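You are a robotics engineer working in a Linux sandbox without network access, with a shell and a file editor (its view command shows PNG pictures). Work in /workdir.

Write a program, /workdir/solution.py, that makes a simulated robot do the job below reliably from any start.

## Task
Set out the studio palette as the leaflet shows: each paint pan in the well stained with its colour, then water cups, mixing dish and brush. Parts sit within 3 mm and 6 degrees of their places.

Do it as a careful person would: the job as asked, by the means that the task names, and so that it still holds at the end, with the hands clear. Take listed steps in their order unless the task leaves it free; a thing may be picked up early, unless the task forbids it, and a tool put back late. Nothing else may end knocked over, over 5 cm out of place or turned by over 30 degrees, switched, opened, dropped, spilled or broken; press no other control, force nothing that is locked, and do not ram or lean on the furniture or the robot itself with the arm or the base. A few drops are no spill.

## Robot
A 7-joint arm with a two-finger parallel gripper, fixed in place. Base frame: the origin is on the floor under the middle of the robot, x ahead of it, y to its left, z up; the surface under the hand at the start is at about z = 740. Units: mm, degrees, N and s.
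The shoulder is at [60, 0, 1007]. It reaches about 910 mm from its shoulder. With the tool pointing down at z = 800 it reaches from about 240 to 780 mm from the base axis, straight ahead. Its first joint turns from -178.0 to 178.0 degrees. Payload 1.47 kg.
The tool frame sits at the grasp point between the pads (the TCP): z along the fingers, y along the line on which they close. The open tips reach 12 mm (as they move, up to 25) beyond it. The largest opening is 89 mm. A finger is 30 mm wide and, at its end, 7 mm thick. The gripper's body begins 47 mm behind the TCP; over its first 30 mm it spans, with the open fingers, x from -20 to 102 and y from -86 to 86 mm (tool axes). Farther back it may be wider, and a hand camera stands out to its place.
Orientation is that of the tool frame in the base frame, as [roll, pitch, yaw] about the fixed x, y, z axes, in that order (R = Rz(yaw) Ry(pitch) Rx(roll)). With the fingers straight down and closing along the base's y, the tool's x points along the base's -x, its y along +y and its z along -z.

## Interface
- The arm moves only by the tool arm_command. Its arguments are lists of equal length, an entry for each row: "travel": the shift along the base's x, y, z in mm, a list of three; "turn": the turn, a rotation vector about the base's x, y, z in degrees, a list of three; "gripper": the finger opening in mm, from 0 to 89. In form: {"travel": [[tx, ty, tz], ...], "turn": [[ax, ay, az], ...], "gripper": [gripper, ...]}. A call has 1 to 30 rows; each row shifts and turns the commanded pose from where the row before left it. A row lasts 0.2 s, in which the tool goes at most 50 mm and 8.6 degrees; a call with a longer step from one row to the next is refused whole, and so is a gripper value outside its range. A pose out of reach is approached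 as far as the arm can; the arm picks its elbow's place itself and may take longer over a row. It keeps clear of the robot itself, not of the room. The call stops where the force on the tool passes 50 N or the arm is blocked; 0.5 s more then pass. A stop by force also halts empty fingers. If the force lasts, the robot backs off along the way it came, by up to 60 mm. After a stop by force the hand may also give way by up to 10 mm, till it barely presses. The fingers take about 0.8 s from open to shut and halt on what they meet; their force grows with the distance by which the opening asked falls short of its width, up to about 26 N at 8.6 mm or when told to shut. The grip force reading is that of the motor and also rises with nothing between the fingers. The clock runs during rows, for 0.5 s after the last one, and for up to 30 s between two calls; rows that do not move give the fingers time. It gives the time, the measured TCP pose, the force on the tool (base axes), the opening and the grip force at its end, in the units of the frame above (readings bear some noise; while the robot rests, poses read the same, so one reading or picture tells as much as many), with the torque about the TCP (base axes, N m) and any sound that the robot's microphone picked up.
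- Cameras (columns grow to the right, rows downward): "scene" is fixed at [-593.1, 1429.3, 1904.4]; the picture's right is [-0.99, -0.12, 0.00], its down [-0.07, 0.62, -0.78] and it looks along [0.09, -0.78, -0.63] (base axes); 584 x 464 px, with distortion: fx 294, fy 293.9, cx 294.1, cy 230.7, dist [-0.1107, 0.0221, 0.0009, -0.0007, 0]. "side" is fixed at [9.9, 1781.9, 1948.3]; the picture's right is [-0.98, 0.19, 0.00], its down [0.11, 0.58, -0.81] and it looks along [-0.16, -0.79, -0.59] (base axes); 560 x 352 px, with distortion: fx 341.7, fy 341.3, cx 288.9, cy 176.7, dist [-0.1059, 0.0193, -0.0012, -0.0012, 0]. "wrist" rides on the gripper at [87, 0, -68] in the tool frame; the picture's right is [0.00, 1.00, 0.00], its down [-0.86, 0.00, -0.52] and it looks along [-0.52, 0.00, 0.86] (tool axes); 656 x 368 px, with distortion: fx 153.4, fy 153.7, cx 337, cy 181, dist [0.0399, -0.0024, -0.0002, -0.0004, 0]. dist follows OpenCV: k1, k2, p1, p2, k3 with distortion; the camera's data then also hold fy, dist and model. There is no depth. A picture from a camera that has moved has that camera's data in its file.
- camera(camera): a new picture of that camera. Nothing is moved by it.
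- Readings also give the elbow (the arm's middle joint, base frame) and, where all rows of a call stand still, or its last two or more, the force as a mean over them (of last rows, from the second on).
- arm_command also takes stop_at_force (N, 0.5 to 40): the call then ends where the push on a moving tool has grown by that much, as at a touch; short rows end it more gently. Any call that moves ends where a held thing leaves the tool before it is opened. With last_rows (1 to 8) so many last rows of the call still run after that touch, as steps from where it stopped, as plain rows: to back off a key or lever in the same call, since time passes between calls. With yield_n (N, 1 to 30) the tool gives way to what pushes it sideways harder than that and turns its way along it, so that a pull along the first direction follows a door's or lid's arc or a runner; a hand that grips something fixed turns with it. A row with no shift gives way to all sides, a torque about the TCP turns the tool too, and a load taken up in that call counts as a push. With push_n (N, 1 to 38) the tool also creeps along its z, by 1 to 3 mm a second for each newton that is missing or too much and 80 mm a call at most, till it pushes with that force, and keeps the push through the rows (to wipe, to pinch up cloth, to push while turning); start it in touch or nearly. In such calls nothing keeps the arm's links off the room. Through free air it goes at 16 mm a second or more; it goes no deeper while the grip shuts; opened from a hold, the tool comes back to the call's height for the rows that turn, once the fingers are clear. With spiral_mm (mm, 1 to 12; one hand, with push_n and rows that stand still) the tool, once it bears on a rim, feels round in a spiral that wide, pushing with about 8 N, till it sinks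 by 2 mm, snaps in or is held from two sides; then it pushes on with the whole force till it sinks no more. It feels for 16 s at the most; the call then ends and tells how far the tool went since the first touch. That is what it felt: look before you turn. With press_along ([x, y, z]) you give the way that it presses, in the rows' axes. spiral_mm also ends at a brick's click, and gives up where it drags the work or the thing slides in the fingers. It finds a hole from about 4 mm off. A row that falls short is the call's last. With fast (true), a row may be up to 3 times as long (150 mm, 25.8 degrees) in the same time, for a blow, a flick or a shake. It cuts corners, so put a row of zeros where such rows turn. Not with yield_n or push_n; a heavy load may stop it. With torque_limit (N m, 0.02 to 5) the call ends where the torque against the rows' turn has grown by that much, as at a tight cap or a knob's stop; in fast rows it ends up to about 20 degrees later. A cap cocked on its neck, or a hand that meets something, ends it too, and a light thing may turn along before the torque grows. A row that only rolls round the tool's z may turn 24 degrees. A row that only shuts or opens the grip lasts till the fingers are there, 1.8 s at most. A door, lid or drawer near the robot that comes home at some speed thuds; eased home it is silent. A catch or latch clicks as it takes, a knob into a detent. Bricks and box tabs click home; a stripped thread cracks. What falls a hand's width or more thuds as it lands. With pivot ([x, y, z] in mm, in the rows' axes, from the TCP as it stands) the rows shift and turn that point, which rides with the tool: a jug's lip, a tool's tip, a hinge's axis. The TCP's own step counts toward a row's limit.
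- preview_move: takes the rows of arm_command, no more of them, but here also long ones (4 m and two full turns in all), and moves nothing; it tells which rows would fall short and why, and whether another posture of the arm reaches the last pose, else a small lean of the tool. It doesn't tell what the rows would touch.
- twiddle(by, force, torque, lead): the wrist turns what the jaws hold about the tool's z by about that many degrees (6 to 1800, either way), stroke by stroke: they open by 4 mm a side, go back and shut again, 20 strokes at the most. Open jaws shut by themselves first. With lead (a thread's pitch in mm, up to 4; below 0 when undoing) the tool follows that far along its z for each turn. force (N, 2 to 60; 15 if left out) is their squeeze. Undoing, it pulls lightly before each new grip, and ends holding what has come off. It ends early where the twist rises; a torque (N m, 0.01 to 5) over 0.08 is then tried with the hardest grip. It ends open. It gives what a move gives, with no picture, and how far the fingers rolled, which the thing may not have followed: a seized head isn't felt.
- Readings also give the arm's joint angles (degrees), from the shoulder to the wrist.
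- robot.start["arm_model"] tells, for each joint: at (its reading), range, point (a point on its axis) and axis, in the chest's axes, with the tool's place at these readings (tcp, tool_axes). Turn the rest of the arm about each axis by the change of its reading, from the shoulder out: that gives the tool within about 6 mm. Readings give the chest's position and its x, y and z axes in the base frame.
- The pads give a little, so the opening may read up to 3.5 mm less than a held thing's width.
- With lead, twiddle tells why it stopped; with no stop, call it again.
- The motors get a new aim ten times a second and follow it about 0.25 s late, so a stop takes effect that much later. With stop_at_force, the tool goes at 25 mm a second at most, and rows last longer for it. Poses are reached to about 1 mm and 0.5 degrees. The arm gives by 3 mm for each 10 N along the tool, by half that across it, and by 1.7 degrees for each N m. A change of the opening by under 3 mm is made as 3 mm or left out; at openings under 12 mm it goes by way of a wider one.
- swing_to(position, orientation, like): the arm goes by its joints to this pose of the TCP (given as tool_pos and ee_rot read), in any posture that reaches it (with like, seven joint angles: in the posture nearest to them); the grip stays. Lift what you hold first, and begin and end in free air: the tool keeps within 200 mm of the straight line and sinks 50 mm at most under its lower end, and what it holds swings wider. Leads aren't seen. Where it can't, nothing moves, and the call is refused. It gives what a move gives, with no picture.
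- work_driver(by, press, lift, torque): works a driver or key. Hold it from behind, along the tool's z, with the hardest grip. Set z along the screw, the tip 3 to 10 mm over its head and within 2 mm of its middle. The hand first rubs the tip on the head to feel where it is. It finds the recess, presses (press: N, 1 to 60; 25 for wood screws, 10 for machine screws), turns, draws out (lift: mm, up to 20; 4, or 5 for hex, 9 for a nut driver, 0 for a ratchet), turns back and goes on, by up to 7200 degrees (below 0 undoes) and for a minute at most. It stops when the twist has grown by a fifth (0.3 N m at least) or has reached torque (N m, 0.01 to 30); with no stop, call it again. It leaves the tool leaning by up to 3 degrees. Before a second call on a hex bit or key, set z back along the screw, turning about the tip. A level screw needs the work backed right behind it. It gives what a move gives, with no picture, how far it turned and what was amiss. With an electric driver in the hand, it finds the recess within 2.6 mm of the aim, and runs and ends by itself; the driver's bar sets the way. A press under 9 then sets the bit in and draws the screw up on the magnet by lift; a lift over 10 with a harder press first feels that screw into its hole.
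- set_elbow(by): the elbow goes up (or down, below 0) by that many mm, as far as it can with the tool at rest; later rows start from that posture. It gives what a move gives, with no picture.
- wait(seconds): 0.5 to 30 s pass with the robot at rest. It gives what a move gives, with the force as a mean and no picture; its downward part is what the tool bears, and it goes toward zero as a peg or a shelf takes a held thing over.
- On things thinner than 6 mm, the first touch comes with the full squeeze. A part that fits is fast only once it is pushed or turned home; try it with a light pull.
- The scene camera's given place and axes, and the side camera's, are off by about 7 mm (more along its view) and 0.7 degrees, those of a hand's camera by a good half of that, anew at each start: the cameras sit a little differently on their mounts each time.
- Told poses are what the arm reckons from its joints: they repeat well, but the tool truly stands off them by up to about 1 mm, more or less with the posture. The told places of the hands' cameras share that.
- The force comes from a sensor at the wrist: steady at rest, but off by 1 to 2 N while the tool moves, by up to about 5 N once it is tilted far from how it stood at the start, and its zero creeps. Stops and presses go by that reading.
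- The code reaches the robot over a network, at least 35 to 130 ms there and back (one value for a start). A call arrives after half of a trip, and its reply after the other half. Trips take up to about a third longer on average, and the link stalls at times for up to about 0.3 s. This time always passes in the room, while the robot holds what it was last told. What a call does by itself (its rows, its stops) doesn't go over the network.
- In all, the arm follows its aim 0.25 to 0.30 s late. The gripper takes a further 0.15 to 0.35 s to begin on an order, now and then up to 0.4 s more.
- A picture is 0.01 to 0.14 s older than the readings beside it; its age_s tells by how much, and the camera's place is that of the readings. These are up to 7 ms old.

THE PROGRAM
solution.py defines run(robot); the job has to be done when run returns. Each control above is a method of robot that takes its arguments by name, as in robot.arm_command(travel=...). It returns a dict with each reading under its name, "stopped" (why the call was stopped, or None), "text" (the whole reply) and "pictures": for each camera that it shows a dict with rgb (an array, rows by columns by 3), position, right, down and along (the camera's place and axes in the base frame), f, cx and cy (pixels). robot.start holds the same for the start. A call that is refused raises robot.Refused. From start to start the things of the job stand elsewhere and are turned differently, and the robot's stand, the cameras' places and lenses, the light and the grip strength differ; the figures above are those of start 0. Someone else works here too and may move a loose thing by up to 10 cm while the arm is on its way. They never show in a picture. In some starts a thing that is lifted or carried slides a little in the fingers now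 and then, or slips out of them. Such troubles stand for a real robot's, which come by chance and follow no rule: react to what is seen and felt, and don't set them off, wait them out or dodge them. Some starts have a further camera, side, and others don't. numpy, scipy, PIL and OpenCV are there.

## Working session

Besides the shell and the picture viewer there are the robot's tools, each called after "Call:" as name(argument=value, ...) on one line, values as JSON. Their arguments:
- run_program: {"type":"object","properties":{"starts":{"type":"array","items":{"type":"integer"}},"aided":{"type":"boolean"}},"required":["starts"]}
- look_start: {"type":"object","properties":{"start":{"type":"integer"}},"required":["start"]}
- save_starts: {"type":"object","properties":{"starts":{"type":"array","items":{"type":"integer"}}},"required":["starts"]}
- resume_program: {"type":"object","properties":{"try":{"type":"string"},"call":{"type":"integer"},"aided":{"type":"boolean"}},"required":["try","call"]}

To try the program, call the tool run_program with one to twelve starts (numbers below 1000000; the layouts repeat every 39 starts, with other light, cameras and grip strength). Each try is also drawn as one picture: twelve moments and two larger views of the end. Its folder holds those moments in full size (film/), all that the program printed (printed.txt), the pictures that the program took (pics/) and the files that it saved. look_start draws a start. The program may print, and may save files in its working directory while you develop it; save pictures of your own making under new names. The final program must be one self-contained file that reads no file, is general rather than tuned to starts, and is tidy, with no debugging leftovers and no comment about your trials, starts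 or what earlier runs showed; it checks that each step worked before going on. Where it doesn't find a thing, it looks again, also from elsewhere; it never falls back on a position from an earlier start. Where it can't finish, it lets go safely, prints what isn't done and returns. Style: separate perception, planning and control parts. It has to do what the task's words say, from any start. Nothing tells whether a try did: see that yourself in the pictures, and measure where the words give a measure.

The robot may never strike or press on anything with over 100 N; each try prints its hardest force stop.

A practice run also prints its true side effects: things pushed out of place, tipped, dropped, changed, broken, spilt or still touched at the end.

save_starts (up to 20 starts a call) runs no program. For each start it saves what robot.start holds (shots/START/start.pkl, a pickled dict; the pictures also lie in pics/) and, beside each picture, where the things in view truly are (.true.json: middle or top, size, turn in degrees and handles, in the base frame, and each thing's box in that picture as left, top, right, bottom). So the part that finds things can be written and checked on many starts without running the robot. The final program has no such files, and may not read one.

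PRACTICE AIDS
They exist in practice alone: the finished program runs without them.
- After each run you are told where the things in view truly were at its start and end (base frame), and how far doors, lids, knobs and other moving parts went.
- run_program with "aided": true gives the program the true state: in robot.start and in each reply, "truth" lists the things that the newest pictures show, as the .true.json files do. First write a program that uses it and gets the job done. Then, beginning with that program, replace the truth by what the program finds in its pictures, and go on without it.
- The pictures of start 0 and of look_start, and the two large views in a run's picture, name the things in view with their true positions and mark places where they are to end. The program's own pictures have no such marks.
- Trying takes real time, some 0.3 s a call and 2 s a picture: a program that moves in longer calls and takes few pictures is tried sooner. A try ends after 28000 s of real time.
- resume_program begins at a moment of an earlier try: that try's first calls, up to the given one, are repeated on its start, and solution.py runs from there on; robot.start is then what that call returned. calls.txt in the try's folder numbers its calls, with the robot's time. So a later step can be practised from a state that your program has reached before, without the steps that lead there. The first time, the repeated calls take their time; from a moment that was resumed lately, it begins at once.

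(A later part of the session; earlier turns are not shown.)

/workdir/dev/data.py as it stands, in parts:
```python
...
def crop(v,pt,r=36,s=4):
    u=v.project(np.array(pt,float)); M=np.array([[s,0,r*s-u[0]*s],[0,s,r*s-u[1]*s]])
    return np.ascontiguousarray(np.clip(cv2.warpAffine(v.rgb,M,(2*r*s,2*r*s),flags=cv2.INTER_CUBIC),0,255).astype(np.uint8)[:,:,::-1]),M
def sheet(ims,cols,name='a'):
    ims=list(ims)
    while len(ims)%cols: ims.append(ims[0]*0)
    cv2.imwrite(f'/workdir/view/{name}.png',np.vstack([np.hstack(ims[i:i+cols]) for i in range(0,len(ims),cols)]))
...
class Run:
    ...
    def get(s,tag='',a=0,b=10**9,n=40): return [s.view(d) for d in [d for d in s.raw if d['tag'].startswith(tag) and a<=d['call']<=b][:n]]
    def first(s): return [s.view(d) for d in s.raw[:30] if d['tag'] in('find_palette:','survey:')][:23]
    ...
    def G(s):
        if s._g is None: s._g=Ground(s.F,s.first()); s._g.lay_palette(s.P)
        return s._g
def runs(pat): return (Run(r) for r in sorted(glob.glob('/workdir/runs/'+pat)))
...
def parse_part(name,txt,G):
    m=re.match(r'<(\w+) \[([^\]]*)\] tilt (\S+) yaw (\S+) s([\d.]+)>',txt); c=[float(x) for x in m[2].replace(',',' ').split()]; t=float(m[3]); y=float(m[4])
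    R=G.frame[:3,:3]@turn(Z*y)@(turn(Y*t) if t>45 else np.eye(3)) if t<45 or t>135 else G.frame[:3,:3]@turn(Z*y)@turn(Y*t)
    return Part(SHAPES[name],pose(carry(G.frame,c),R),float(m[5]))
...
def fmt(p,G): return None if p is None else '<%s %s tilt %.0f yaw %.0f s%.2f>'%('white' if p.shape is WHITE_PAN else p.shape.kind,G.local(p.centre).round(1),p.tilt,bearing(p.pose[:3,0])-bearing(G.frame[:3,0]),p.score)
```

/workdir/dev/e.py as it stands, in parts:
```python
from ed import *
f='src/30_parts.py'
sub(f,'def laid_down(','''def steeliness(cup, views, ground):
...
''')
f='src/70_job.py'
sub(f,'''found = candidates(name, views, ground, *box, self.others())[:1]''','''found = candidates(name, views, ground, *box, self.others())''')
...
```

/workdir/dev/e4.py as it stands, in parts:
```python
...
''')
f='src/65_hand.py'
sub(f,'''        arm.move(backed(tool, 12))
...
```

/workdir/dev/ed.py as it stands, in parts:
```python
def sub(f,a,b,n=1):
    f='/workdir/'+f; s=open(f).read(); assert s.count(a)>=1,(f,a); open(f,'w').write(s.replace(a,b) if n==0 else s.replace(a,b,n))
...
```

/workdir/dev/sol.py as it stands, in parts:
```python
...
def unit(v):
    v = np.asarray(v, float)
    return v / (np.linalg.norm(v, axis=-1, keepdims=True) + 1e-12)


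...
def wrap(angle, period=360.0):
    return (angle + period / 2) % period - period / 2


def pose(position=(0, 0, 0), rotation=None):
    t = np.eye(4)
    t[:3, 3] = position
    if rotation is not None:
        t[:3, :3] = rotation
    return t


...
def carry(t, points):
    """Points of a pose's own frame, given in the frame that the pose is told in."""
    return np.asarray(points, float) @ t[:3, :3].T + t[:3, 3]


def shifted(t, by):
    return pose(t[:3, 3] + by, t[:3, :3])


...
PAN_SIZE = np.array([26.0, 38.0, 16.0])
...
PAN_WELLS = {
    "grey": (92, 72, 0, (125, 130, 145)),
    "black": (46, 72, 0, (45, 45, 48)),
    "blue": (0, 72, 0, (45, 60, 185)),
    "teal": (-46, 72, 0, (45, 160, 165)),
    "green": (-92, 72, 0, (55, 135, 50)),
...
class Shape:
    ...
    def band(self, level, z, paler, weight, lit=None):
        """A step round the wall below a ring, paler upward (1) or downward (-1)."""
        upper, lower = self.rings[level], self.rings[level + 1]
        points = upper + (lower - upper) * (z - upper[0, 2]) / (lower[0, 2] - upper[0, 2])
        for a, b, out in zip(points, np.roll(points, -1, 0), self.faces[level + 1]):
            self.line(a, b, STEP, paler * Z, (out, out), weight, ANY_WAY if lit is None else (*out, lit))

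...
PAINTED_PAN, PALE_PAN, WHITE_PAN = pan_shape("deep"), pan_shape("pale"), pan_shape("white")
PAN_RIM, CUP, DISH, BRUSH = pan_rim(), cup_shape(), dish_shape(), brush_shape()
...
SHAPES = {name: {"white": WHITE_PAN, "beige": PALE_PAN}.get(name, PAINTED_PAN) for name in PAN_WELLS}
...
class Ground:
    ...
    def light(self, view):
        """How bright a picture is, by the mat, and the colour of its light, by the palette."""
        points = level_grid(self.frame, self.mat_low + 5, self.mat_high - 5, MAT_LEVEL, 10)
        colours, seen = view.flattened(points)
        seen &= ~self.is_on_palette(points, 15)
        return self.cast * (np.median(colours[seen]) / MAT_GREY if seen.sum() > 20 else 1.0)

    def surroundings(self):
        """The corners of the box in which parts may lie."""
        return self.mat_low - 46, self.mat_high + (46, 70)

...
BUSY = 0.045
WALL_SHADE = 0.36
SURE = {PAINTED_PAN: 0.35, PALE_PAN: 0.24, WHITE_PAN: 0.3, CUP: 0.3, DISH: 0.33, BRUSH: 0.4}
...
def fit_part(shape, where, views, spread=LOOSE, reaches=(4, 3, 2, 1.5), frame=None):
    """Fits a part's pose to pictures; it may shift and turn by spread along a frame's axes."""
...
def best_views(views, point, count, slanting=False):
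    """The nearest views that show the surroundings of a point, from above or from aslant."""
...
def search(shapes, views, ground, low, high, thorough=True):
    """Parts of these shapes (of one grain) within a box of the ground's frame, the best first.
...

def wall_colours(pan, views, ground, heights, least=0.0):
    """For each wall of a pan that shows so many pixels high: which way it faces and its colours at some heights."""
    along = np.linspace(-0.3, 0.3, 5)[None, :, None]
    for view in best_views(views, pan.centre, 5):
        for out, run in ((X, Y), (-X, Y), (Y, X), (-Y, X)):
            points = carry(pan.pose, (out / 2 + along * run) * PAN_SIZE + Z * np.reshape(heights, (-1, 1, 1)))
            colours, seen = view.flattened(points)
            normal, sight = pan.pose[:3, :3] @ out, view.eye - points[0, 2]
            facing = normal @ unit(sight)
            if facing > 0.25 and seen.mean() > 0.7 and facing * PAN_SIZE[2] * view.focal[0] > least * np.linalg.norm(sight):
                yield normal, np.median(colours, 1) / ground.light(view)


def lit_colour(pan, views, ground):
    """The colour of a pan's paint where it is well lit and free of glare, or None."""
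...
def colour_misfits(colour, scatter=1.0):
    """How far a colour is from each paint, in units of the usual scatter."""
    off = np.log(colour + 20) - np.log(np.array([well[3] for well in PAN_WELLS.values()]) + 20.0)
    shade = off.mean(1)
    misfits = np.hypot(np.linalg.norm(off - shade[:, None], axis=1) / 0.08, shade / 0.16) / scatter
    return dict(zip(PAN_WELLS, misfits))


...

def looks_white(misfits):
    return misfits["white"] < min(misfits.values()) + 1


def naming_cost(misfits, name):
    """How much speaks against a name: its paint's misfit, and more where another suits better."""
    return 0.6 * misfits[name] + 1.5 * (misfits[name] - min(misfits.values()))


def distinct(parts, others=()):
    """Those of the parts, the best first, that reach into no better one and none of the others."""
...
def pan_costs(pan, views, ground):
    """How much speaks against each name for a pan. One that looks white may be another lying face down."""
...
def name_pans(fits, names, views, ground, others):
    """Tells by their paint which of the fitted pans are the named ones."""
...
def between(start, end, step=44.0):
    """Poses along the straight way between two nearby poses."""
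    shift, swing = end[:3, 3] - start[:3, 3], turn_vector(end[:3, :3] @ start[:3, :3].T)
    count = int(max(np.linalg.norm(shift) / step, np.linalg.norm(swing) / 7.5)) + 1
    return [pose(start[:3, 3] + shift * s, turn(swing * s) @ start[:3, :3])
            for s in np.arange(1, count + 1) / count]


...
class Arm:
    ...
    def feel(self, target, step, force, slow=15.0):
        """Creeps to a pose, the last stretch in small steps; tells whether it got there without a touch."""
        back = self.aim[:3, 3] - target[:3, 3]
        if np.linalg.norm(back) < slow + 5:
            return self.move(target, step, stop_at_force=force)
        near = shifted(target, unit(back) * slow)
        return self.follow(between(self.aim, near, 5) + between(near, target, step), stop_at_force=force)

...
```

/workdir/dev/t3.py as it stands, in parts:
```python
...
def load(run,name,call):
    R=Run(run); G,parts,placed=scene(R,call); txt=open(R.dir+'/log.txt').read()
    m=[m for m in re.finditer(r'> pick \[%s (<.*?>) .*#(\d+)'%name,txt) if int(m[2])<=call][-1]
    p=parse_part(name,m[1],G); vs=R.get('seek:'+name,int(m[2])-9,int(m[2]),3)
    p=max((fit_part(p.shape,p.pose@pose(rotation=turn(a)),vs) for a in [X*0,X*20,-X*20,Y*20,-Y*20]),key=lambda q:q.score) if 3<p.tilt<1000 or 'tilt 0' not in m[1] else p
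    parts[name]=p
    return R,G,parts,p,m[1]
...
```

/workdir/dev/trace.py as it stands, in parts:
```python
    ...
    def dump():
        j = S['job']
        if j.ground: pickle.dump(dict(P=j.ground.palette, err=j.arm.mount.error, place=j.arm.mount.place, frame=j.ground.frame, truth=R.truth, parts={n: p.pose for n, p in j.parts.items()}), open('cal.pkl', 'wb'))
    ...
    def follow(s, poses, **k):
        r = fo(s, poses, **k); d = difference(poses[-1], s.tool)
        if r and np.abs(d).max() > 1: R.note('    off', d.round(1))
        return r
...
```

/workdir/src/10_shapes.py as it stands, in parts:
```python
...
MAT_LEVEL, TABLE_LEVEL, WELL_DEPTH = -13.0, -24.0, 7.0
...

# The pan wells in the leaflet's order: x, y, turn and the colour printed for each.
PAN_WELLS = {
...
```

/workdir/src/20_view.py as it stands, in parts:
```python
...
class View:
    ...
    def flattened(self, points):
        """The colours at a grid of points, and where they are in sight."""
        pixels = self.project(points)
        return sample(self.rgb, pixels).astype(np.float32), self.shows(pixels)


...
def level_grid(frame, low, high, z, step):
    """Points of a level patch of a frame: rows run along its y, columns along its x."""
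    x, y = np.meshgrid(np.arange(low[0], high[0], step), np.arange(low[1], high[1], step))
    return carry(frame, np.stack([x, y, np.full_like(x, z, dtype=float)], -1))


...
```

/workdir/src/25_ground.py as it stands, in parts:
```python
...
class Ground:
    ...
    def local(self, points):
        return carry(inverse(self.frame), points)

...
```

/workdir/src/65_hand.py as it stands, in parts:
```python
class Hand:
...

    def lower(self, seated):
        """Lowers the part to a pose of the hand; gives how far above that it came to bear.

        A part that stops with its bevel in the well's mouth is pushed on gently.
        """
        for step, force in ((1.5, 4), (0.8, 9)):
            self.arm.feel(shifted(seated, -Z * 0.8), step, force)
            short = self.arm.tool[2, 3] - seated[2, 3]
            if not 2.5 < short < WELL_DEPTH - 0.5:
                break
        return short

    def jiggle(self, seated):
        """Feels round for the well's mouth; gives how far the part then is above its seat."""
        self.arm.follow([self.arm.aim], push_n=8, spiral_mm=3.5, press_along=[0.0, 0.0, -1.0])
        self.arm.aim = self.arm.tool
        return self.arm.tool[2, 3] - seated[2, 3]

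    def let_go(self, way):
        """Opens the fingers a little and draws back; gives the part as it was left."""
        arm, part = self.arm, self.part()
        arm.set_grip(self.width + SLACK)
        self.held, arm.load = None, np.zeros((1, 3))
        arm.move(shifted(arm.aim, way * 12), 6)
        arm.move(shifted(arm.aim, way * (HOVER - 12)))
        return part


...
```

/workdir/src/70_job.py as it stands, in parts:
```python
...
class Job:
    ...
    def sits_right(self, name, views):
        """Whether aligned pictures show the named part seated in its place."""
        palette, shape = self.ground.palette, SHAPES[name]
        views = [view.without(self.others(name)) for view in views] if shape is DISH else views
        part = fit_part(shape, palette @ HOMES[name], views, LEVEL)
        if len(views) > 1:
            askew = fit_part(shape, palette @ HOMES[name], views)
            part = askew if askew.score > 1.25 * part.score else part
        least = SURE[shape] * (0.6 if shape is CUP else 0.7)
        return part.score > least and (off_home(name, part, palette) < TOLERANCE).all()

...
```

View /workdir/view/a.png

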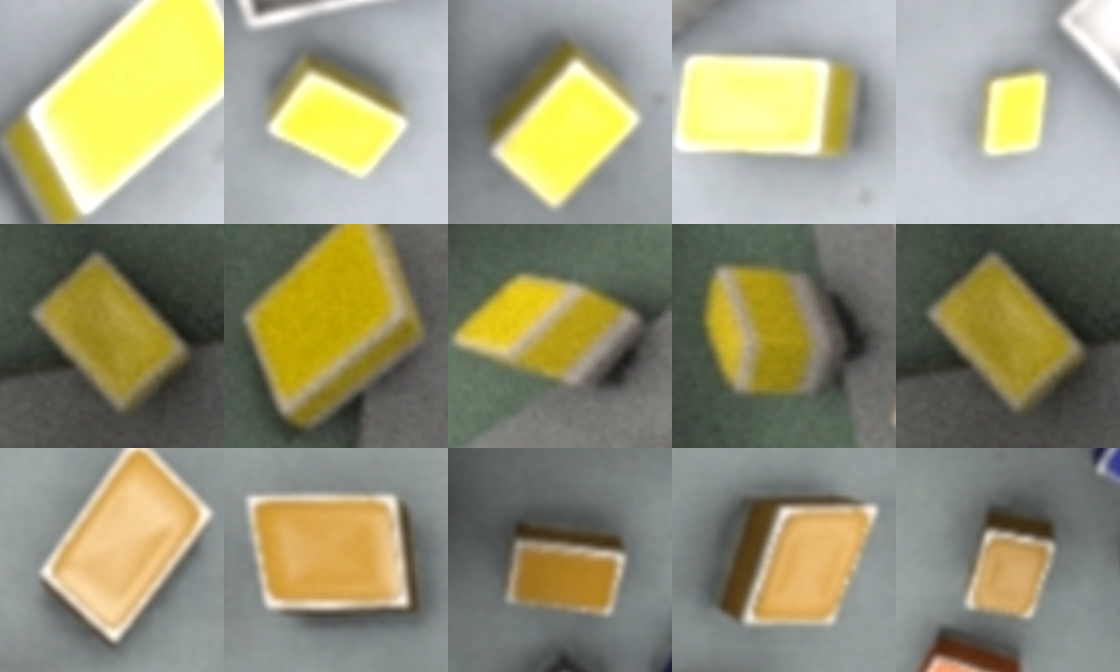

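```bash
cd /workdir/dev && export OMP_NUM_THREADS=1 && sed -n 1,144p ../src/25_ground.py | grep -n "def light" -B3 -A22; grep -n "cast" ../src/25_ground.py; cat > t13.py <<'E'
from data import *
import sys
out=[]
for R in runs(sys.argv[1]):
    txt=open(R.dir+'/log.txt').read(); G=R.G; first=R.first(); done=set()
    for m in re.finditer(r'> (?:look_closely|seek) \[([a-z]+) (<pan.*?>)[ \d]*\] #(\d+).*\n((?:  #.*\n|    off.*\n)*)<+ confirmed (<.*?>) ', txt):
        name=m[1]
        if name not in PAN_WELLS or not m[4]: continue
        a=int(m[3]); b=int(re.findall(r'#(\d+)',m[4])[-1]); vs=R.get('seek',a,b,3); old=parse_part(name,m[5],G)
        if old.tilt>3:
            t=float(re.search(r'tilt (\S+)',m[5])[1]); s=G.local(old.centre)[:2]
        t=float(re.search(r'tilt (\S+)',m[5])[1])
        if t>3:
            s=G.local(old.centre)[:2]; c=[f for f in search([SHAPES[name]],vs,G,s-8,s+8) if abs(f.tilt-t)<10]
            if not c or t>130: continue
            old=c[0]
        c=lit_colour(old,vs,G)
        if c is not None: out.append((R.name,name,'close',t,c))
        if name not in done and old.score>0 and float(re.search(r's([\d.]+)>',m[2])[1])>0.3:
            g=parse_part(name,m[2],G)
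            if np.linalg.norm(g.centre-old.centre)<3 and a<1000:
                f=fit_part(old.shape,old.pose,best_views(first,old.centre,4))
                c=lit_colour(old,first,G)
                if c is not None and f.score>0.25 and np.linalg.norm(f.centre-old.centre)<3: out.append((R.name,name,'survey',t,c))
        done.add(name)
pickle.dump(out,open(sys.argv[2],'wb')); print(len(out))
E
(python3 t13.py '01[34]*' c1.pkl; python3 t13.py '015*' c3.pkl) & python3 t13.py '01[67]*' c2.pkl; wait
```

```text
102-        heights = np.minimum(TABLE_LEVEL + depth * step * 4, TALLEST).astype(np.float32)
103-        return cv2.resize(heights, self.bare.shape[::-1], interpolation=cv2.INTER_LINEAR)
104-
105:    def light(self, view):
106-        """How bright a picture is, by the mat, and the colour of its light, by the palette."""
107-        points = level_grid(self.frame, self.mat_low + 5, self.mat_high - 5, MAT_LEVEL, 10)
108-        colours, seen = view.flattened(points)
109-        seen &= ~self.is_on_palette(points, 15)
110-        return self.cast * (np.median(colours[seen]) / MAT_GREY if seen.sum() > 20 else 1.0)
111-
112-    def surroundings(self):
113-        """The corners of the box in which parts may lie."""
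114-        return self.mat_low - 46, self.mat_high + (46, 70)
115-
116-    def local(self, points):
117-        return carry(inverse(self.frame), points)
118-
119-    def height(self, points, heights=None):
120-        """The height of the floor (or of another map of heights) under points."""
121-        cells = self.local(points)[..., :2] - self.LOW
122-        return pick(self.floor if heights is None else heights, cells) + self.frame[2, 3]
123-
124-    def downhill(self, point, radius):
125-        """The way in which the floor steps down round a point, or None where it is level."""
126-        around, out = ring(radius, 0, 24)
127-        slope = -self.height(point + around) @ out
36:            self.cast = white / white.mean()
110:        return self.cast * (np.median(colours[seen]) / MAT_GREY if seen.sum() > 20 else 1.0)
406
491
357
```

```bash
cd /workdir/dev && cat > t14.py <<'E'
from data import *
D=sum((pickle.load(open(f,'rb')) for f in ('c1.pkl','c2.pkl','c3.pkl')),[])
def feat(c):
    a=c[0]-(c[1]+c[2])/2; b=(c[1]-c[2])*0.866
    return np.degrees(np.arctan2(b,a)), np.hypot(a,b)/c.max(), np.log(c.max())
if __name__=='__main__':
  print(len(D))
  for n in PAN_WELLS:
    F=np.array([feat(d[4]) for d in D if d[1]==n]); h0=feat(np.array(PAN_WELLS[n][3],float)); F[:,0]=h0[0]+wrap(F[:,0]-h0[0]); F[:,2]=np.exp(F[:,2])
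    P=np.percentile(F,[0,3,50,97,100],axis=0); own=np.array([naming_cost(colour_misfits(d[4]),n) for d in D if d[1]==n]); wrong=sum(min(m,key=m.get)!=n for m in [colour_misfits(d[4]) for d in D if d[1]==n])
    print('%-7s%3d'%(n,len(F)),P[:,0].round(),P[:,1].round(2),P[:,2].round(),np.median([d[4] for d in D if d[1]==n],0).round(),'old wrong',wrong,'cost>4',(own>4).sum())
E
python3 t14.py
```

```text
1254
grey    74 [-148. -147. -139. -129. -128.] [0.08 0.08 0.1  0.12 0.13] [ 80.  94. 126. 154. 157.] [110. 115. 126.] old wrong 2 cost>4 0
black   84 [-296. -229. -139.  -13.   51.] [0.   0.01 0.05 0.08 0.09] [ 22.  26.  47.  79. 101.] [45. 46. 47.] old wrong 1 cost>4 1
blue   117 [-130. -128. -127. -126. -125.] [0.58 0.64 0.7  0.74 0.76] [103. 107. 151. 193. 199.] [ 38.  54. 151.] old wrong 0 cost>4 0
teal    76 [-179. -179. -178. -177. -176.] [0.56 0.58 0.73 0.81 0.82] [ 96. 101. 127. 169. 174.] [ 32. 123. 127.] old wrong 0 cost>4 0
green   75 [113. 114. 116. 119. 121.] [0.35 0.4  0.55 0.63 0.64] [ 71.  74.  96. 137. 144.] [46. 96. 41.] old wrong 1 cost>4 0
white  106 [-319. -289. -172.   10.   36.] [0.   0.01 0.02 0.05 0.09] [129. 157. 188. 258. 280.] [185. 188. 188.] old wrong 21 cost>4 1
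beige   75 [33. 34. 37. 40. 59.] [0.18 0.23 0.26 0.29 0.3 ] [142. 143. 169. 209. 211.] [169. 149. 118.] old wrong 0 cost>4 0
purple 117 [-93. -93. -90. -88. -87.] [0.48 0.49 0.53 0.58 0.59] [ 78.  79. 102. 150. 192.] [ 70.  38. 102.] old wrong 0 cost>4 0
brown   75 [11. 14. 19. 22. 25.] [0.19 0.33 0.43 0.54 0.57] [ 51.  57.  87. 101. 119.] [87. 56. 44.] old wrong 1 cost>4 0
yellow 119 [54. 55. 56. 58. 61.] [0.64 0.67 0.81 0.93 0.96] [156. 159. 191. 235. 238.] [191. 178.  30.] old wrong 32 cost>4 14
gold    77 [36. 38. 40. 42. 42.] [0.53 0.59 0.67 0.73 0.75] [111. 113. 139. 200. 203.] [139. 101.  35.] old wrong 2 cost>4 2
orange  86 [20. 21. 23. 27. 38.] [0.6  0.65 0.75 0.8  0.81] [133. 138. 174. 240. 257.] [174.  84.  27.] old wrong 3 cost>4 0
red     88 [-1. -1.  0.  1.  1.] [0.63 0.73 0.8  0.85 0.86] [109. 114. 145. 209. 232.] [145.  32.  31.] old wrong 1 cost>4 0
pink    85 [-38. -29. -26. -23. -22.] [0.37 0.43 0.48 0.5  0.5 ] [132. 143. 176. 227. 234.] [176.  81. 122.] old wrong 0 cost>4 0
```

```bash
cd /workdir/dev && cat t1.py; cat > t15.py <<'E'
from t14 import *
for kind in ('survey','close'):
    print(kind,{n:np.median([d[4] for d in D if d[1]==n and d[2]==kind],0).round().astype(int).tolist() for n in PAN_WELLS})
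REF={n:np.sqrt(np.median([d[4] for d in D if d[1]==n and d[2]=='survey'],0)*np.median([d[4] for d in D if d[1]==n and d[2]=='close'],0)).round() for n in PAN_WELLS}
print({n:tuple(int(x) for x in v) for n,v in REF.items()})
def tint(c):
    return (c@np.array([1,-.5+.866j,-.5-.866j]))/c.max(-1)
def mis(c,st=(0.016,0.025),sr=(0.018,0.08),sv=0.17,off=20):
    P=np.array(list(REF.values())); t=tint(P); d=(tint(c)-t)*abs(t)/t; noise=1+10/c.max()
    v=np.log((c.max()+off)/(P.max(1)+off))
    return dict(zip(REF,np.sqrt((d.imag/(st[0]+st[1]*abs(t))/noise)**2+(d.real/(sr[0]+sr[1]*abs(t))/noise)**2+(v/sv)**2)))
M=[(d,mis(d[4])) for d in D]
for n in PAN_WELLS:
    own=np.array([m[n] for d,m in M if d[1]==n]); mar=sorted([(round(min(v for k,v in m.items() if k!=n)-m[n],1),min((k for k in m if k!=n),key=m.get),d[0][:3]+'_'+d[0][9:],d[2][0],int(d[3])) for d,m in M if d[1]==n])
    print('%-7s'%n,np.percentile(own,[50,90,100]).round(1),[(float(x[0]),*x[1:]) for x in mar[:3]])
E
python3 t15.py
```

```text
from data import *
cases=[('015_start7',455,475,(431,135,772),'pink'),('015_start11',297,330,(425,422,765),'teal'),('015_start12',489,520,(468,341,770),'purple'),('015_start12',682,730,(465,407,765),'brown'),('015_start12',885,920,(278,481,759),'yellow'),('015_start12',1036,1062,(563,222,759),'orange'),('015_start16',293,322,(-68,-9,1),'white'),('015_start16',361,375,(-122,23,1),'white')]
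for run,a,b,pt,name in cases:
    R=Run(run); G,parts,placed=scene(R,a); pt=np.array(pt,float); pt=pt if pt[2]>200 else carry(G.frame,pt); vs=R.get('seek',a,b,30); s=G.local(pt)[:2]
    print(run,name,G.local(pt).round())
    for grp in (vs[:2],vs[2:5],vs[5:8]):
        if not grp: continue
        c=candidates(name,grp,G,s-16,s+16,[]); w=candidates('white' if name!='white' else 'grey',grp,G,s-16,s+16,[])
        print('   ',grp[0].call,[fmt(f,G) for f in c],c and fmt(confirmed(name,c[0],grp,G),G),'| other',[fmt(f,G) for f in w])
survey {'grey': [128, 134, 146], 'black': [46, 47, 49], 'blue': [47, 66, 184], 'teal': [41, 155, 162], 'green': [62, 132, 56], 'white': [223, 224, 228], 'beige': [200, 179, 145], 'purple': [95, 48, 140], 'brown': [92, 61, 47], 'yellow': [212, 199, 35], 'gold': [184, 138, 45], 'orange': [217, 114, 34], 'red': [196, 38, 39], 'pink': [204, 99, 150]}
close {'grey': [95, 100, 108], 'black': [44, 44, 47], 'blue': [36, 49, 135], 'teal': [28, 113, 116], 'green': [40, 88, 36], 'white': [178, 180, 179], 'beige': [156, 137, 107], 'purple': [66, 37, 94], 'brown': [70, 47, 37], 'yellow': [184, 171, 30], 'gold': [130, 93, 29], 'orange': [161, 77, 22], 'red': [132, 26, 25], 'pink': [161, 74, 109]}
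{'grey': (111, 116, 126), 'black': (45, 46, 48), 'blue': (41, 57, 158), 'teal': (34, 132, 137), 'green': (50, 108, 45), 'white': (199, 201, 202), 'beige': (177, 156, 125), 'purple': (79, 42, 115), 'brown': (80, 54, 42), 'yellow': (197, 185, 32), 'gold': (155, 113, 36), 'orange': (187, 94, 27), 'red': (161, 32, 31), 'pink': (181, 86, 128)}
grey    [0.9 1.5 2.4] [(0.4, 'black', '013_15', 'c', 0), (1.2, 'black', '015_5', 's', 23), (1.6, 'black', '015_14', 'c', 0)]
black   [1.3 2.7 5.1] [(-0.9, 'grey', '017_28', 'c', 0), (0.3, 'grey', '013_0', 'c', 0), (0.4, 'grey', '014_9', 's', 0)]
blue    [0.9 1.4 2.3] [(9.4, 'purple', '015_13', 's', 0), (10.2, 'purple', '017_30', 'c', 0), (10.7, 'purple', '017_34', 'c', 0)]
teal    [1.  1.6 2.3] [(10.3, 'blue', '015_7', 's', 0), (10.5, 'blue', '016_21', 's', 0), (10.7, 'blue', '017_34', 's', 0)]
green   [1.2 2.2 3.4] [(7.5, 'yellow', '017_27', 's', 0), (8.1, 'yellow', '013_1', 's', 2), (8.4, 'yellow', '017_28', 's', 0)]
white   [1.  2.  5.3] [(-0.9, 'beige', '015_12', 's', 0), (0.5, 'grey', '015_14', 's', 0), (0.8, 'grey', '013_4', 's', 0)]
beige   [0.8 1.2 3.7] [(3.2, 'gold', '017_27', 's', 0), (3.5, 'brown', '014_2', 'c', 0), (3.7, 'brown', '016_24', 'c', 0)]
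purple  [1.1 1.6 2.8] [(6.6, 'blue', '016_21', 'c', 0), (6.9, 'blue', '014_8', 's', 0), (7.0, 'blue', '014_9', 's', 0)]
brown   [1.1 2.2 4.7] [(-0.2, 'beige', '014_8', 'c', 0), (2.0, 'orange', '016_24', 's', 0), (2.1, 'orange', '017_29', 's', 0)]
yellow  [0.9 1.5 2.3] [(3.4, 'gold', '015_11', 'c', 0), (3.5, 'gold', '015_11', 'c', 0), (3.6, 'gold', '015_11', 'c', 0)]
gold    [1.1 1.5 2.1] [(2.4, 'orange', '016_24', 's', 0), (2.5, 'orange', '017_27', 's', 0), (3.0, 'orange', '013_0', 's', 0)]
orange  [1.2 1.7 4.7] [(-3.9, 'gold', '017_27', 's', 0), (2.5, 'gold', '016_25', 's', 0), (3.1, 'gold', '014_37', 's', 90)]
red     [1.1 1.6 2.1] [(5.8, 'orange', '017_27', 's', 0), (6.0, 'orange', '015_13', 's', 0), (7.0, 'orange', '016_25', 'c', 90)]
pink    [0.9 1.5 3.2] [(4.5, 'red', '013_0', 'c', 0), (4.6, 'red', '016_20', 'c', 0), (4.7, 'red', '015_7', 'c', 0)]
```

```bash
cd /workdir/dev && export OMP_NUM_THREADS=1 && cat > t12.py <<'E'
from data import *
ims=[]
R=Run('017_start27'); G=R.G; vs=R.first()
for name,p in (('orange',(294,245,759)),('gold',(582,257,759)),('yellow',(151,651,759))):
    p=np.array(p,float); s=G.local(p)[:2]
    f=search([PAINTED_PAN],vs,G,s-16,s+16,False)[0]
    top = level_grid(f.pose, (-6.5, -11), (7, 12), PAN_SIZE[2] / 2, 5.5)
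    print(name,[np.median(v.flattened(top)[0].reshape(-1,3),0).round().tolist() for v in best_views(vs,p,5)],[G.light(v).mean().round(2) for v in best_views(vs,p,5)])
    print('    ',[np.median(r,0).round().tolist() for n,r in wall_colours(f,vs,G,(1.7,2.7,3.7),4)])
E
python3 t12.py; grep -n "def flattened" -A12 ../src/20_view.py
```

```text
orange [[226.0, 114.0, 59.0], [255.0, 161.0, 34.0], [255.0, 153.0, 45.0], [255.0, 209.0, 137.0], [253.0, 178.0, 51.0]] [np.float32(1.28), np.float32(1.44), np.float32(1.6), np.float32(1.58), np.float32(1.62)]
     [[82.0, 55.0, 46.0], [97.0, 49.0, 25.0], [85.0, 41.0, 18.0], [94.0, 55.0, 40.0], [101.0, 50.0, 22.0], [86.0, 52.0, 38.0]]
gold [[255.0, 203.0, 88.0], [200.0, 142.0, 45.0], [252.0, 185.0, 73.0], [247.0, 180.0, 66.0], [200.0, 143.0, 58.0]] [np.float32(1.33), np.float32(1.28), np.float32(1.44), np.float32(1.15), np.float32(1.31)]
     [[86.0, 73.0, 58.0], [73.0, 61.0, 47.0], [78.0, 66.0, 53.0], [80.0, 64.0, 40.0], [76.0, 64.0, 50.0]]
yellow [[255.0, 255.0, 102.0], [255.0, 255.0, 91.0], [255.0, 255.0, 87.0], [255.0, 255.0, 153.0], [254.0, 254.0, 99.0]] [np.float32(1.47), np.float32(1.32), np.float32(1.28), np.float32(1.5), np.float32(1.48)]
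     [[117.0, 107.0, 29.0], [118.0, 110.0, 71.0], [136.0, 130.0, 87.0], [89.0, 81.0, 37.0], [118.0, 108.0, 33.0]]
93:    def flattened(self, points):
94-        """The colours at a grid of points, and where they are in sight."""
95-        pixels = self.project(points)
96-        return sample(self.rgb, pixels).astype(np.float32), self.shows(pixels)
97-
98-
99-def sample(image, pixels, mode=cv2.INTER_LINEAR):
100-    """An image's values at pixels of shape (rows, columns, 2)."""
101-    pixels = np.clip(pixels, -50, 5000).astype(np.float32)
102-    return cv2.remap(image, pixels, None, mode, borderMode=cv2.BORDER_REPLICATE)
103-
104-
105-def pick(image, pixels):
```

```bash
cd /workdir/dev && python3 - <<'E'
from ed import *
import re
between('src/30_parts.py','def wall_colours(','def looks_white','''def wall_colours(pan, views, heights, least=0.0):
    """For each wall of a pan that shows so many pixels high: the view, the wall's normal, its colours at heights."""
    along = np.linspace(-0.3, 0.3, 5)[None, :, None]
    for view in best_views(views, pan.centre, 5):
        for out, run in ((X, Y), (-X, Y), (Y, X), (-Y, X)):
            points = carry(pan.pose, (out / 2 + along * run) * PAN_SIZE + Z * np.reshape(heights, (-1, 1, 1)))
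            colours, seen = view.flattened(points)
            normal, sight = pan.pose[:3, :3] @ out, view.eye - points[0, 2]
            facing = normal @ unit(sight)
            pixels = facing * PAN_SIZE[2] * view.focal[0] / np.linalg.norm(sight)
            if facing > 0.25 and seen.mean() > 0.7 and pixels > least:
                yield view, normal, np.median(colours, 1)


def lit_colour(pan, views, ground):
    """The colour of a pan's paint where it is well lit but neither burnt out nor in glare, or None."""
    samples = [(view, np.median(rows, 0)) for view, normal, rows in wall_colours(pan, views, (1.7, 2.7, 3.7))
               if normal[2] > 0.6]
    top = level_grid(pan.pose, (-6.5, -11), (7, 12), PAN_SIZE[2] / 2, 5.5)
    for view in best_views(views, pan.centre, 5):
        colour, seen = view.flattened(top)
        if pan.tilt < 53 and pan.pose[:3, 2] @ unit(view.eye - pan.centre) > 0.35 and seen.mean() > 0.7:
            samples.append((view, np.median(colour[seen], 0)))
    samples = [(view, colour) for view, colour in samples if colour.max() < 251] or samples
    colours = sorted((colour / ground.light(view) for view, colour in samples), key=lambda c: -abs(tint(c)))
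    return np.median(colours[:(len(colours) + 1) // 2], 0) if colours else None


def tint(colours):
    """Hue and saturation as the angle and the size of a complex number."""
    return colours @ np.exp(2j * np.pi * np.arange(3) / 3) / (np.max(colours, -1) + 1e-6)


def colour_misfits(colour, scatter=1.0):
    """How far a colour is from each paint, in units of the usual scatter; hue is steadier than the rest."""
    paints = np.array([well[3] for well in PAN_WELLS.values()], float)
    depth = np.abs(tint(paints))
    off = (tint(colour) / tint(paints) - 1) * depth / (1 + 10 / (colour.max() + 1))
    shade = np.log((colour.max() + 20) / (paints.max(1) + 20))
    misfits = [off.imag / (0.016 + 0.025 * depth), off.real / (0.018 + 0.08 * depth), shade / 0.17]
    return dict(zip(PAN_WELLS, np.linalg.norm(misfits, axis=0) / scatter))


def paint_misfits(pan, views, ground):
    """How far a pan's paint is from each named one, or None; face down it shows only its shaded band."""
    if pan.tilt < 135:
        colour = lit_colour(pan, views, ground)
        return None if colour is None else colour_misfits(colour)
    colours = [row / ground.light(view) for view, _, rows in wall_colours(pan, views, (1.5, 3.5), 5.5) for row in rows]
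    return colour_misfits(np.mean(sorted(colours, key=min)[:2], 0) / WALL_SHADE, 1.8) if colours else None


''')
sub('src/30_parts.py','WALL_SHADE = 0.36','WALL_SHADE = 0.43')
REF={'grey': (111, 116, 126), 'black': (45, 46, 48), 'blue': (41, 57, 158), 'teal': (34, 132, 137), 'green': (50, 108, 45), 'white': (199, 201, 202), 'beige': (177, 156, 125), 'purple': (79, 42, 115), 'brown': (80, 54, 42), 'yellow': (197, 185, 32), 'gold': (155, 113, 36), 'orange': (187, 94, 27), 'red': (161, 32, 31), 'pink': (181, 86, 128)}
f='/workdir/src/10_shapes.py'; s=open(f).read()
for n,c in REF.items(): s=re.sub(r'("%s": \(-?\d+, -?\d+, \d+, )\([^)]*\)'%n,lambda m:m[1]+str(c),s)
open(f,'w').write(s)
E
grep -n "well\[3\]\|PAN_WELLS\[" ../src/*.py; cp sol.py /tmp/sol_old.py; export OMP_NUM_THREADS=1; python3 t1.py > /tmp/old1.txt & sleep 3; cd .. && dev/build.sh log.py trace.py && cd dev && python3 t1.py > /tmp/new1.txt; wait; sed 's/ yaw [-0-9]*//g' /tmp/new1.txt | cut -c1-170; echo; diff /tmp/old1.txt /tmp/new1.txt | grep "^<" | sed 's/ yaw [-0-9]*//g' | cut -c1-170
```

```text
../src/30_parts.py:276:    paints = np.array([well[3] for well in PAN_WELLS.values()], float)
015_start7 pink [140. -94.   8.]
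    460 ['<pan [139.8 -94.    8. ] tilt 180 s0.51>'] <pan [139.8 -94.    8. ] tilt 180 s0.51> | other []
    466 ['<pan [139.5 -94.1   8. ] tilt 180 s0.47>'] <pan [139.5 -94.1   8. ] tilt 180 s0.47> | other []
    475 ['<pan [139.7 -94.6   8. ] tilt 180 s0.51>'] <pan [139.7 -94.6   8. ] tilt 180 s0.51> | other ['<white [137.5 -93.    8. ] tilt 8 s0.54>']
015_start11 teal [-17.   4.   1.]
    302 ['<pan [-15.5  -0.4   1. ] tilt 180 s0.48>'] <pan [-15.5  -0.4   1. ] tilt 180 s0.48> | other []
    308 ['<pan [-15.4  -0.4   1. ] tilt 180 s0.45>'] <pan [-15.4  -0.4   1. ] tilt 180 s0.45> | other ['<white [-15.   -1.2  -3.1] tilt 8 s0.45>']
    317 ['<pan [-15.5  -0.2   1. ] tilt 180 s0.43>'] <pan [-15.5  -0.2   1. ] tilt 180 s0.43> | other ['<white [-16.3   1.3   1. ] tilt 0 s0.39>']
015_start12 purple [ 19. -23.   6.]
    494 ['<pan [ 17.5 -23.2   5.8] tilt 166 s0.53>'] <pan [ 17.5 -23.2   5.8] tilt 166 s0.53> | other []
    500 ['<pan [ 17.3 -23.1   5.7] tilt 167 s0.48>'] <pan [ 17.3 -23.1   5.7] tilt 167 s0.48> | other []
    509 ['<pan [ 17.2 -22.7   5.2] tilt 166 s0.48>'] <pan [ 17.2 -22.7   5.2] tilt 166 s0.48> | other []
015_start12 brown [-29.  21.   1.]
    687 ['<pan [-29.1  21.5   1. ] tilt 180 s0.40>'] <pan [-29.1  21.5   1. ] tilt 180 s0.40> | other ['<white [-27.6  23.5   6. ] tilt 171 s0.39>']
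    693 ['<pan [-29.2  21.7   1. ] tilt 180 s0.49>'] <pan [-29.2  21.7   1. ] tilt 180 s0.49> | other []
    702 ['<pan [-29.   22.1   1. ] tilt 180 s0.57>'] <pan [-29.   22.1   1. ] tilt 180 s0.57> | other []
015_start12 yellow [-214.  -58.   -5.]
    890 ['<pan [-212.7  -57.4    0.4] tilt 170 s0.51>'] <pan [-212.1  -57.2    2.3] tilt 170 s0.49> | other ['<white [-211.7  -57.8   -5. ] tilt 0 s0.54>']
    896 ['<pan [-213.7  -58.7   -5. ] tilt 180 s0.54>'] <pan [-213.7  -58.7   -5. ] tilt 180 s0.54> | other []
    905 ['<pan [-213.7  -58.6   -5. ] tilt 180 s0.52>'] <pan [-213.8  -58.6   -5. ] tilt 180 s0.52> | other []
015_start12 orange [171. -40.  -5.]
    1041 ['<pan [171.3 -39.4  -5. ] tilt 180 s0.49>'] <pan [171.3 -39.4  -5. ] tilt 180 s0.49> | other []
    1047 ['<pan [171.4 -39.3  -4.1] tilt 177 s0.52>'] <pan [171.4 -39.3  -4.1] tilt 177 s0.51> | other []
    1056 ['<pan [171.6 -38.8  -5. ] tilt 180 s0.53>'] <pan [171.6 -38.8  -5. ] tilt 180 s0.53> | other ['<white [170.7 -39.4  -5. ] tilt 0 s0.54>']
015_start16 white [-68.  -9.   1.]
    295 ['<white [-69.7  -8.4   1. ] tilt 0 s0.41>'] <white [-69.7  -8.4   1. ] tilt 0 s0.41> | other ['<pan [-69.5 -10.    1. ] tilt 180 s0.37>']
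    301 ['<white [-69.4  -9.6   1. ] tilt 0 s0.44>'] <white [-69.4  -9.6   1. ] tilt 0 s0.44> | other ['<pan [-70.2 -10.7   1. ] tilt 180 s0.38>']
    310 ['<white [-69.7 -10.3  -1.5] tilt 1 s0.43>'] <white [-69.7 -10.3  -1.5] tilt 1 s0.43> | other []
015_start16 white [-122.   23.    1.]
    363 ['<white [-122.1   23.2    1. ] tilt 180 s0.29>'] <white [-122.1   23.2    1. ] tilt 180 s0.29> | other []
    369 ['<white [-120.5   23.5    1. ] tilt 180 s0.25>'] <white [-120.4   23.5    1. ] tilt 180 s0.25> | other []

<     460 ['<pan [139.8 -94.    8. ] tilt 180 s0.51>'] <pan [139.8 -94.    8. ] tilt 180 s0.51> | other ['<white [139.9 -94.    8. ] tilt 180 s0.42>']
<     466 ['<pan [139.5 -94.1   8. ] tilt 180 s0.47>'] <pan [139.5 -94.1   8. ] tilt 180 s0.47> | other ['<white [139.5 -94.1   8. ] tilt 180 s0.41>']
<     500 ['<pan [ 17.3 -23.1   5.7] tilt 167 s0.48>'] <pan [ 17.3 -23.1   5.7] tilt 167 s0.48> | other ['<white [ 17.5 -23.1   5.2] tilt 167 s0.39>']
<     509 ['<pan [ 17.2 -22.7   5.2] tilt 166 s0.48>'] <pan [ 17.2 -22.7   5.2] tilt 166 s0.48> | other ['<white [ 18.  -22.1   2.2] tilt 9 s0.51>']
<     702 ['<pan [-29.   22.1   1. ] tilt 180 s0.57>'] <pan [-29.   22.1   1. ] tilt 180 s0.57> | other ['<white [-29.   22.2   1. ] tilt 180 s0.44>']
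<     905 ['<pan [-213.7  -58.6   -5. ] tilt 180 s0.52>'] <pan [-213.8  -58.6   -5. ] tilt 180 s0.52> | other ['<white [-212.7  -58.6   -5. ] tilt 0 s0.64>']
<     1047 [] [] | other ['<white [170.6 -39.8  -5. ] tilt 0 s0.54>']
<     310 ['<white [-69.7 -10.3  -1.5] tilt 1 s0.43>'] <white [-69.7 -10.3  -1.5] tilt 1 s0.43> | other ['<pan [-69.9 -10.4   1. ] tilt 180 s0.31>']
<     363 ['<white [-122.1   23.2    1. ] tilt 180 s0.29>'] <white [-122.1   23.2    1. ] tilt 180 s0.29> | other ['<pan [-121.5   22.9    1.7] tilt 173 s0.29>']
```

```bash
cd /workdir/dev && python3 - <<'E'
from ed import *
between('src/65_hand.py','    def lower(','    def let_go','''    def lower(self, seated):
        """Lowers the part to a pose of the hand; gives how far above that it came to bear.

        A part that stops with its bevel in the well's mouth is pushed on gently; a cup would jam, and is eased in.
        """
        short = self._press(seated, 1.5, 4)
        if self.shape is CUP and 1.7 < short < WELL_DEPTH - 0.5:
            return self.jiggle(seated, 6, 2.5)
        return self._press(seated, 0.8, 9) if 2.5 < short < WELL_DEPTH - 0.5 else short

    def _press(self, seated, step, force):
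        self.arm.feel(shifted(seated, -Z * 0.8), step, force)
        return self.arm.tool[2, 3] - seated[2, 3]

    def jiggle(self, seated, force=8, width=3.5):
        """Feels round for the well's mouth; gives how far the part then is above its seat."""
        self.arm.follow([self.arm.aim], push_n=force, spiral_mm=width, press_along=[0.0, 0.0, -1.0])
        self.arm.aim = self.arm.tool
        return self.arm.tool[2, 3] - seated[2, 3]

''')
sub('src/70_job.py','''            part = askew if askew.score > 1.25 * part.score else part
''','''            if shape is CUP and askew.tilt > 3.2 and askew.score > 1.15 * part.score:
                return False
            part = askew if askew.score > 1.25 * part.score else part
''')
sub('src/70_job.py','''"""Whether aligned pictures show the named part seated in its place."""''','''"""Whether aligned pictures show the named part seated in its place; a cup may have jammed aslant."""''')
sub('src/10_shapes.py','x, y, turn and the colour printed for each','x, y, turn and the colour of each')
E
cd .. && dev/build.sh log.py trace.py && cd dev && cat > t16.py <<'E'
from data import *
import sys
for R in runs(sys.argv[1]):
    txt=open(R.dir+'/log.txt').read(); G=R.G; vs=R.first(); true={}
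    for m in re.finditer(r'>> pick \[([a-z]+) (<pan.*?>)', txt): true.setdefault(m[1],parse_part(m[1],m[2],G))
    oth=[parse_part(m[1],m[2],G) for m in list(re.finditer(r'=   (mixing dish) (<.*>)',txt))[:1]]
    fits=search([PAINTED_PAN,WHITE_PAN],vs,G,*G.surroundings(),False); named=name_pans(fits,list(PAN_WELLS),vs,G,oth)
    print(R.name,'missing',[n for n in PAN_WELLS if n not in named],'off',[(n,round(float(np.linalg.norm(named[n].centre-true[n].centre)))) for n in named if n in true and np.linalg.norm(named[n].centre-true[n].centre)>6],flush=True)
E
export OMP_NUM_THREADS=1; python3 t16.py '016*' > /tmp/a.txt & python3 t16.py '017*'; wait; cat /tmp/a.txt
```

```text
017_start27 missing [] off []
017_start28 missing [] off []
017_start29 missing [] off []
017_start30 missing [] off [('purple', 83)]
017_start31 missing [] off []
017_start33 missing [] off []
017_start34 missing [] off []
017_start35 missing [] off [('purple', 69)]
016_start17 missing [] off []
016_start18 missing [] off []
016_start20 missing [] off [('purple', 8)]
016_start21 missing [] off []
016_start23 missing [] off [('black', 336)]
016_start24 missing [] off []
016_start25 missing [] off []
016_start26 missing [] off []
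```

```bash
cd /workdir && grep -h "=   purple\|>> pick \[purple" runs/017_start30/log.txt runs/017_start35/log.txt | cut -c1-90; grep -h "=   black\|>> pick \[black" runs/016_start23/log.txt | cut -c1-90; cd dev; export OMP_NUM_THREADS=1; cat > t12.py <<'E'
from data import *
R=Run('016_start23'); G=R.G; vs=R.first(); ims=[]
fits=search([PAINTED_PAN,WHITE_PAN],vs,G,*G.surroundings(),False)
for p in distinct([f for f in fits if f.score>0.3]):
    c=pan_costs(p,best_views(vs,p.centre,5),G)
    if c['black']<6: print(fmt(p,G),round(c['black'],1),lit_colour(p,vs,G)); ims+=[crop(v,p.centre,28,4)[0] for v in (best_views(vs,p.centre,5)*2)[:5]]
sheet(ims,5)
E
python3 t12.py
```

```text
=   purple <pan [-207.5, -93.4, -5.0] tilt 0 yaw 214 s0.46>
>>> pick [purple <pan [-235.9, -15.9, -5.0] tilt 0 yaw 213 s0.64> [V V]] #275 705s
=   purple <pan [-218.5, -96.4, -5.0] tilt 0 yaw 155 s0.59>
>>> pick [purple <pan [-198.2, -30.9, -5.0] tilt 0 yaw 154 s0.63> [V V]] #281 707s
=   black <pan [-63.2, -195.2, -10.6] tilt 26 yaw 95 s0.52>
=   black <pan [-63.4, -193.2, -9.7] tilt 33 yaw 94 s0.53>
>>> pick [black <pan [-63.3, -194.0, -10.8] tilt 30 yaw 94 s0.55> [V V V]] #186 494s
<white [177.9 161.   -4.6] tilt 1 yaw 174 s0.62> 5.0 [254.7588  262.12952 271.05795]
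<white [-302.4   20.4   -9. ] tilt 94 yaw 80 s0.34> 3.3 [94.31151 93.48712 90.37087]
<pan [ -4.5 133.6  -6.7] tilt 98 yaw -93 s0.31> 0.2 [44.52522 45.82177 47.81402]
<pan [ 29.9 133.4  -6.8] tilt 99 yaw -93 s0.31> 1.9 [45.19218  45.294895 43.71317 ]
```

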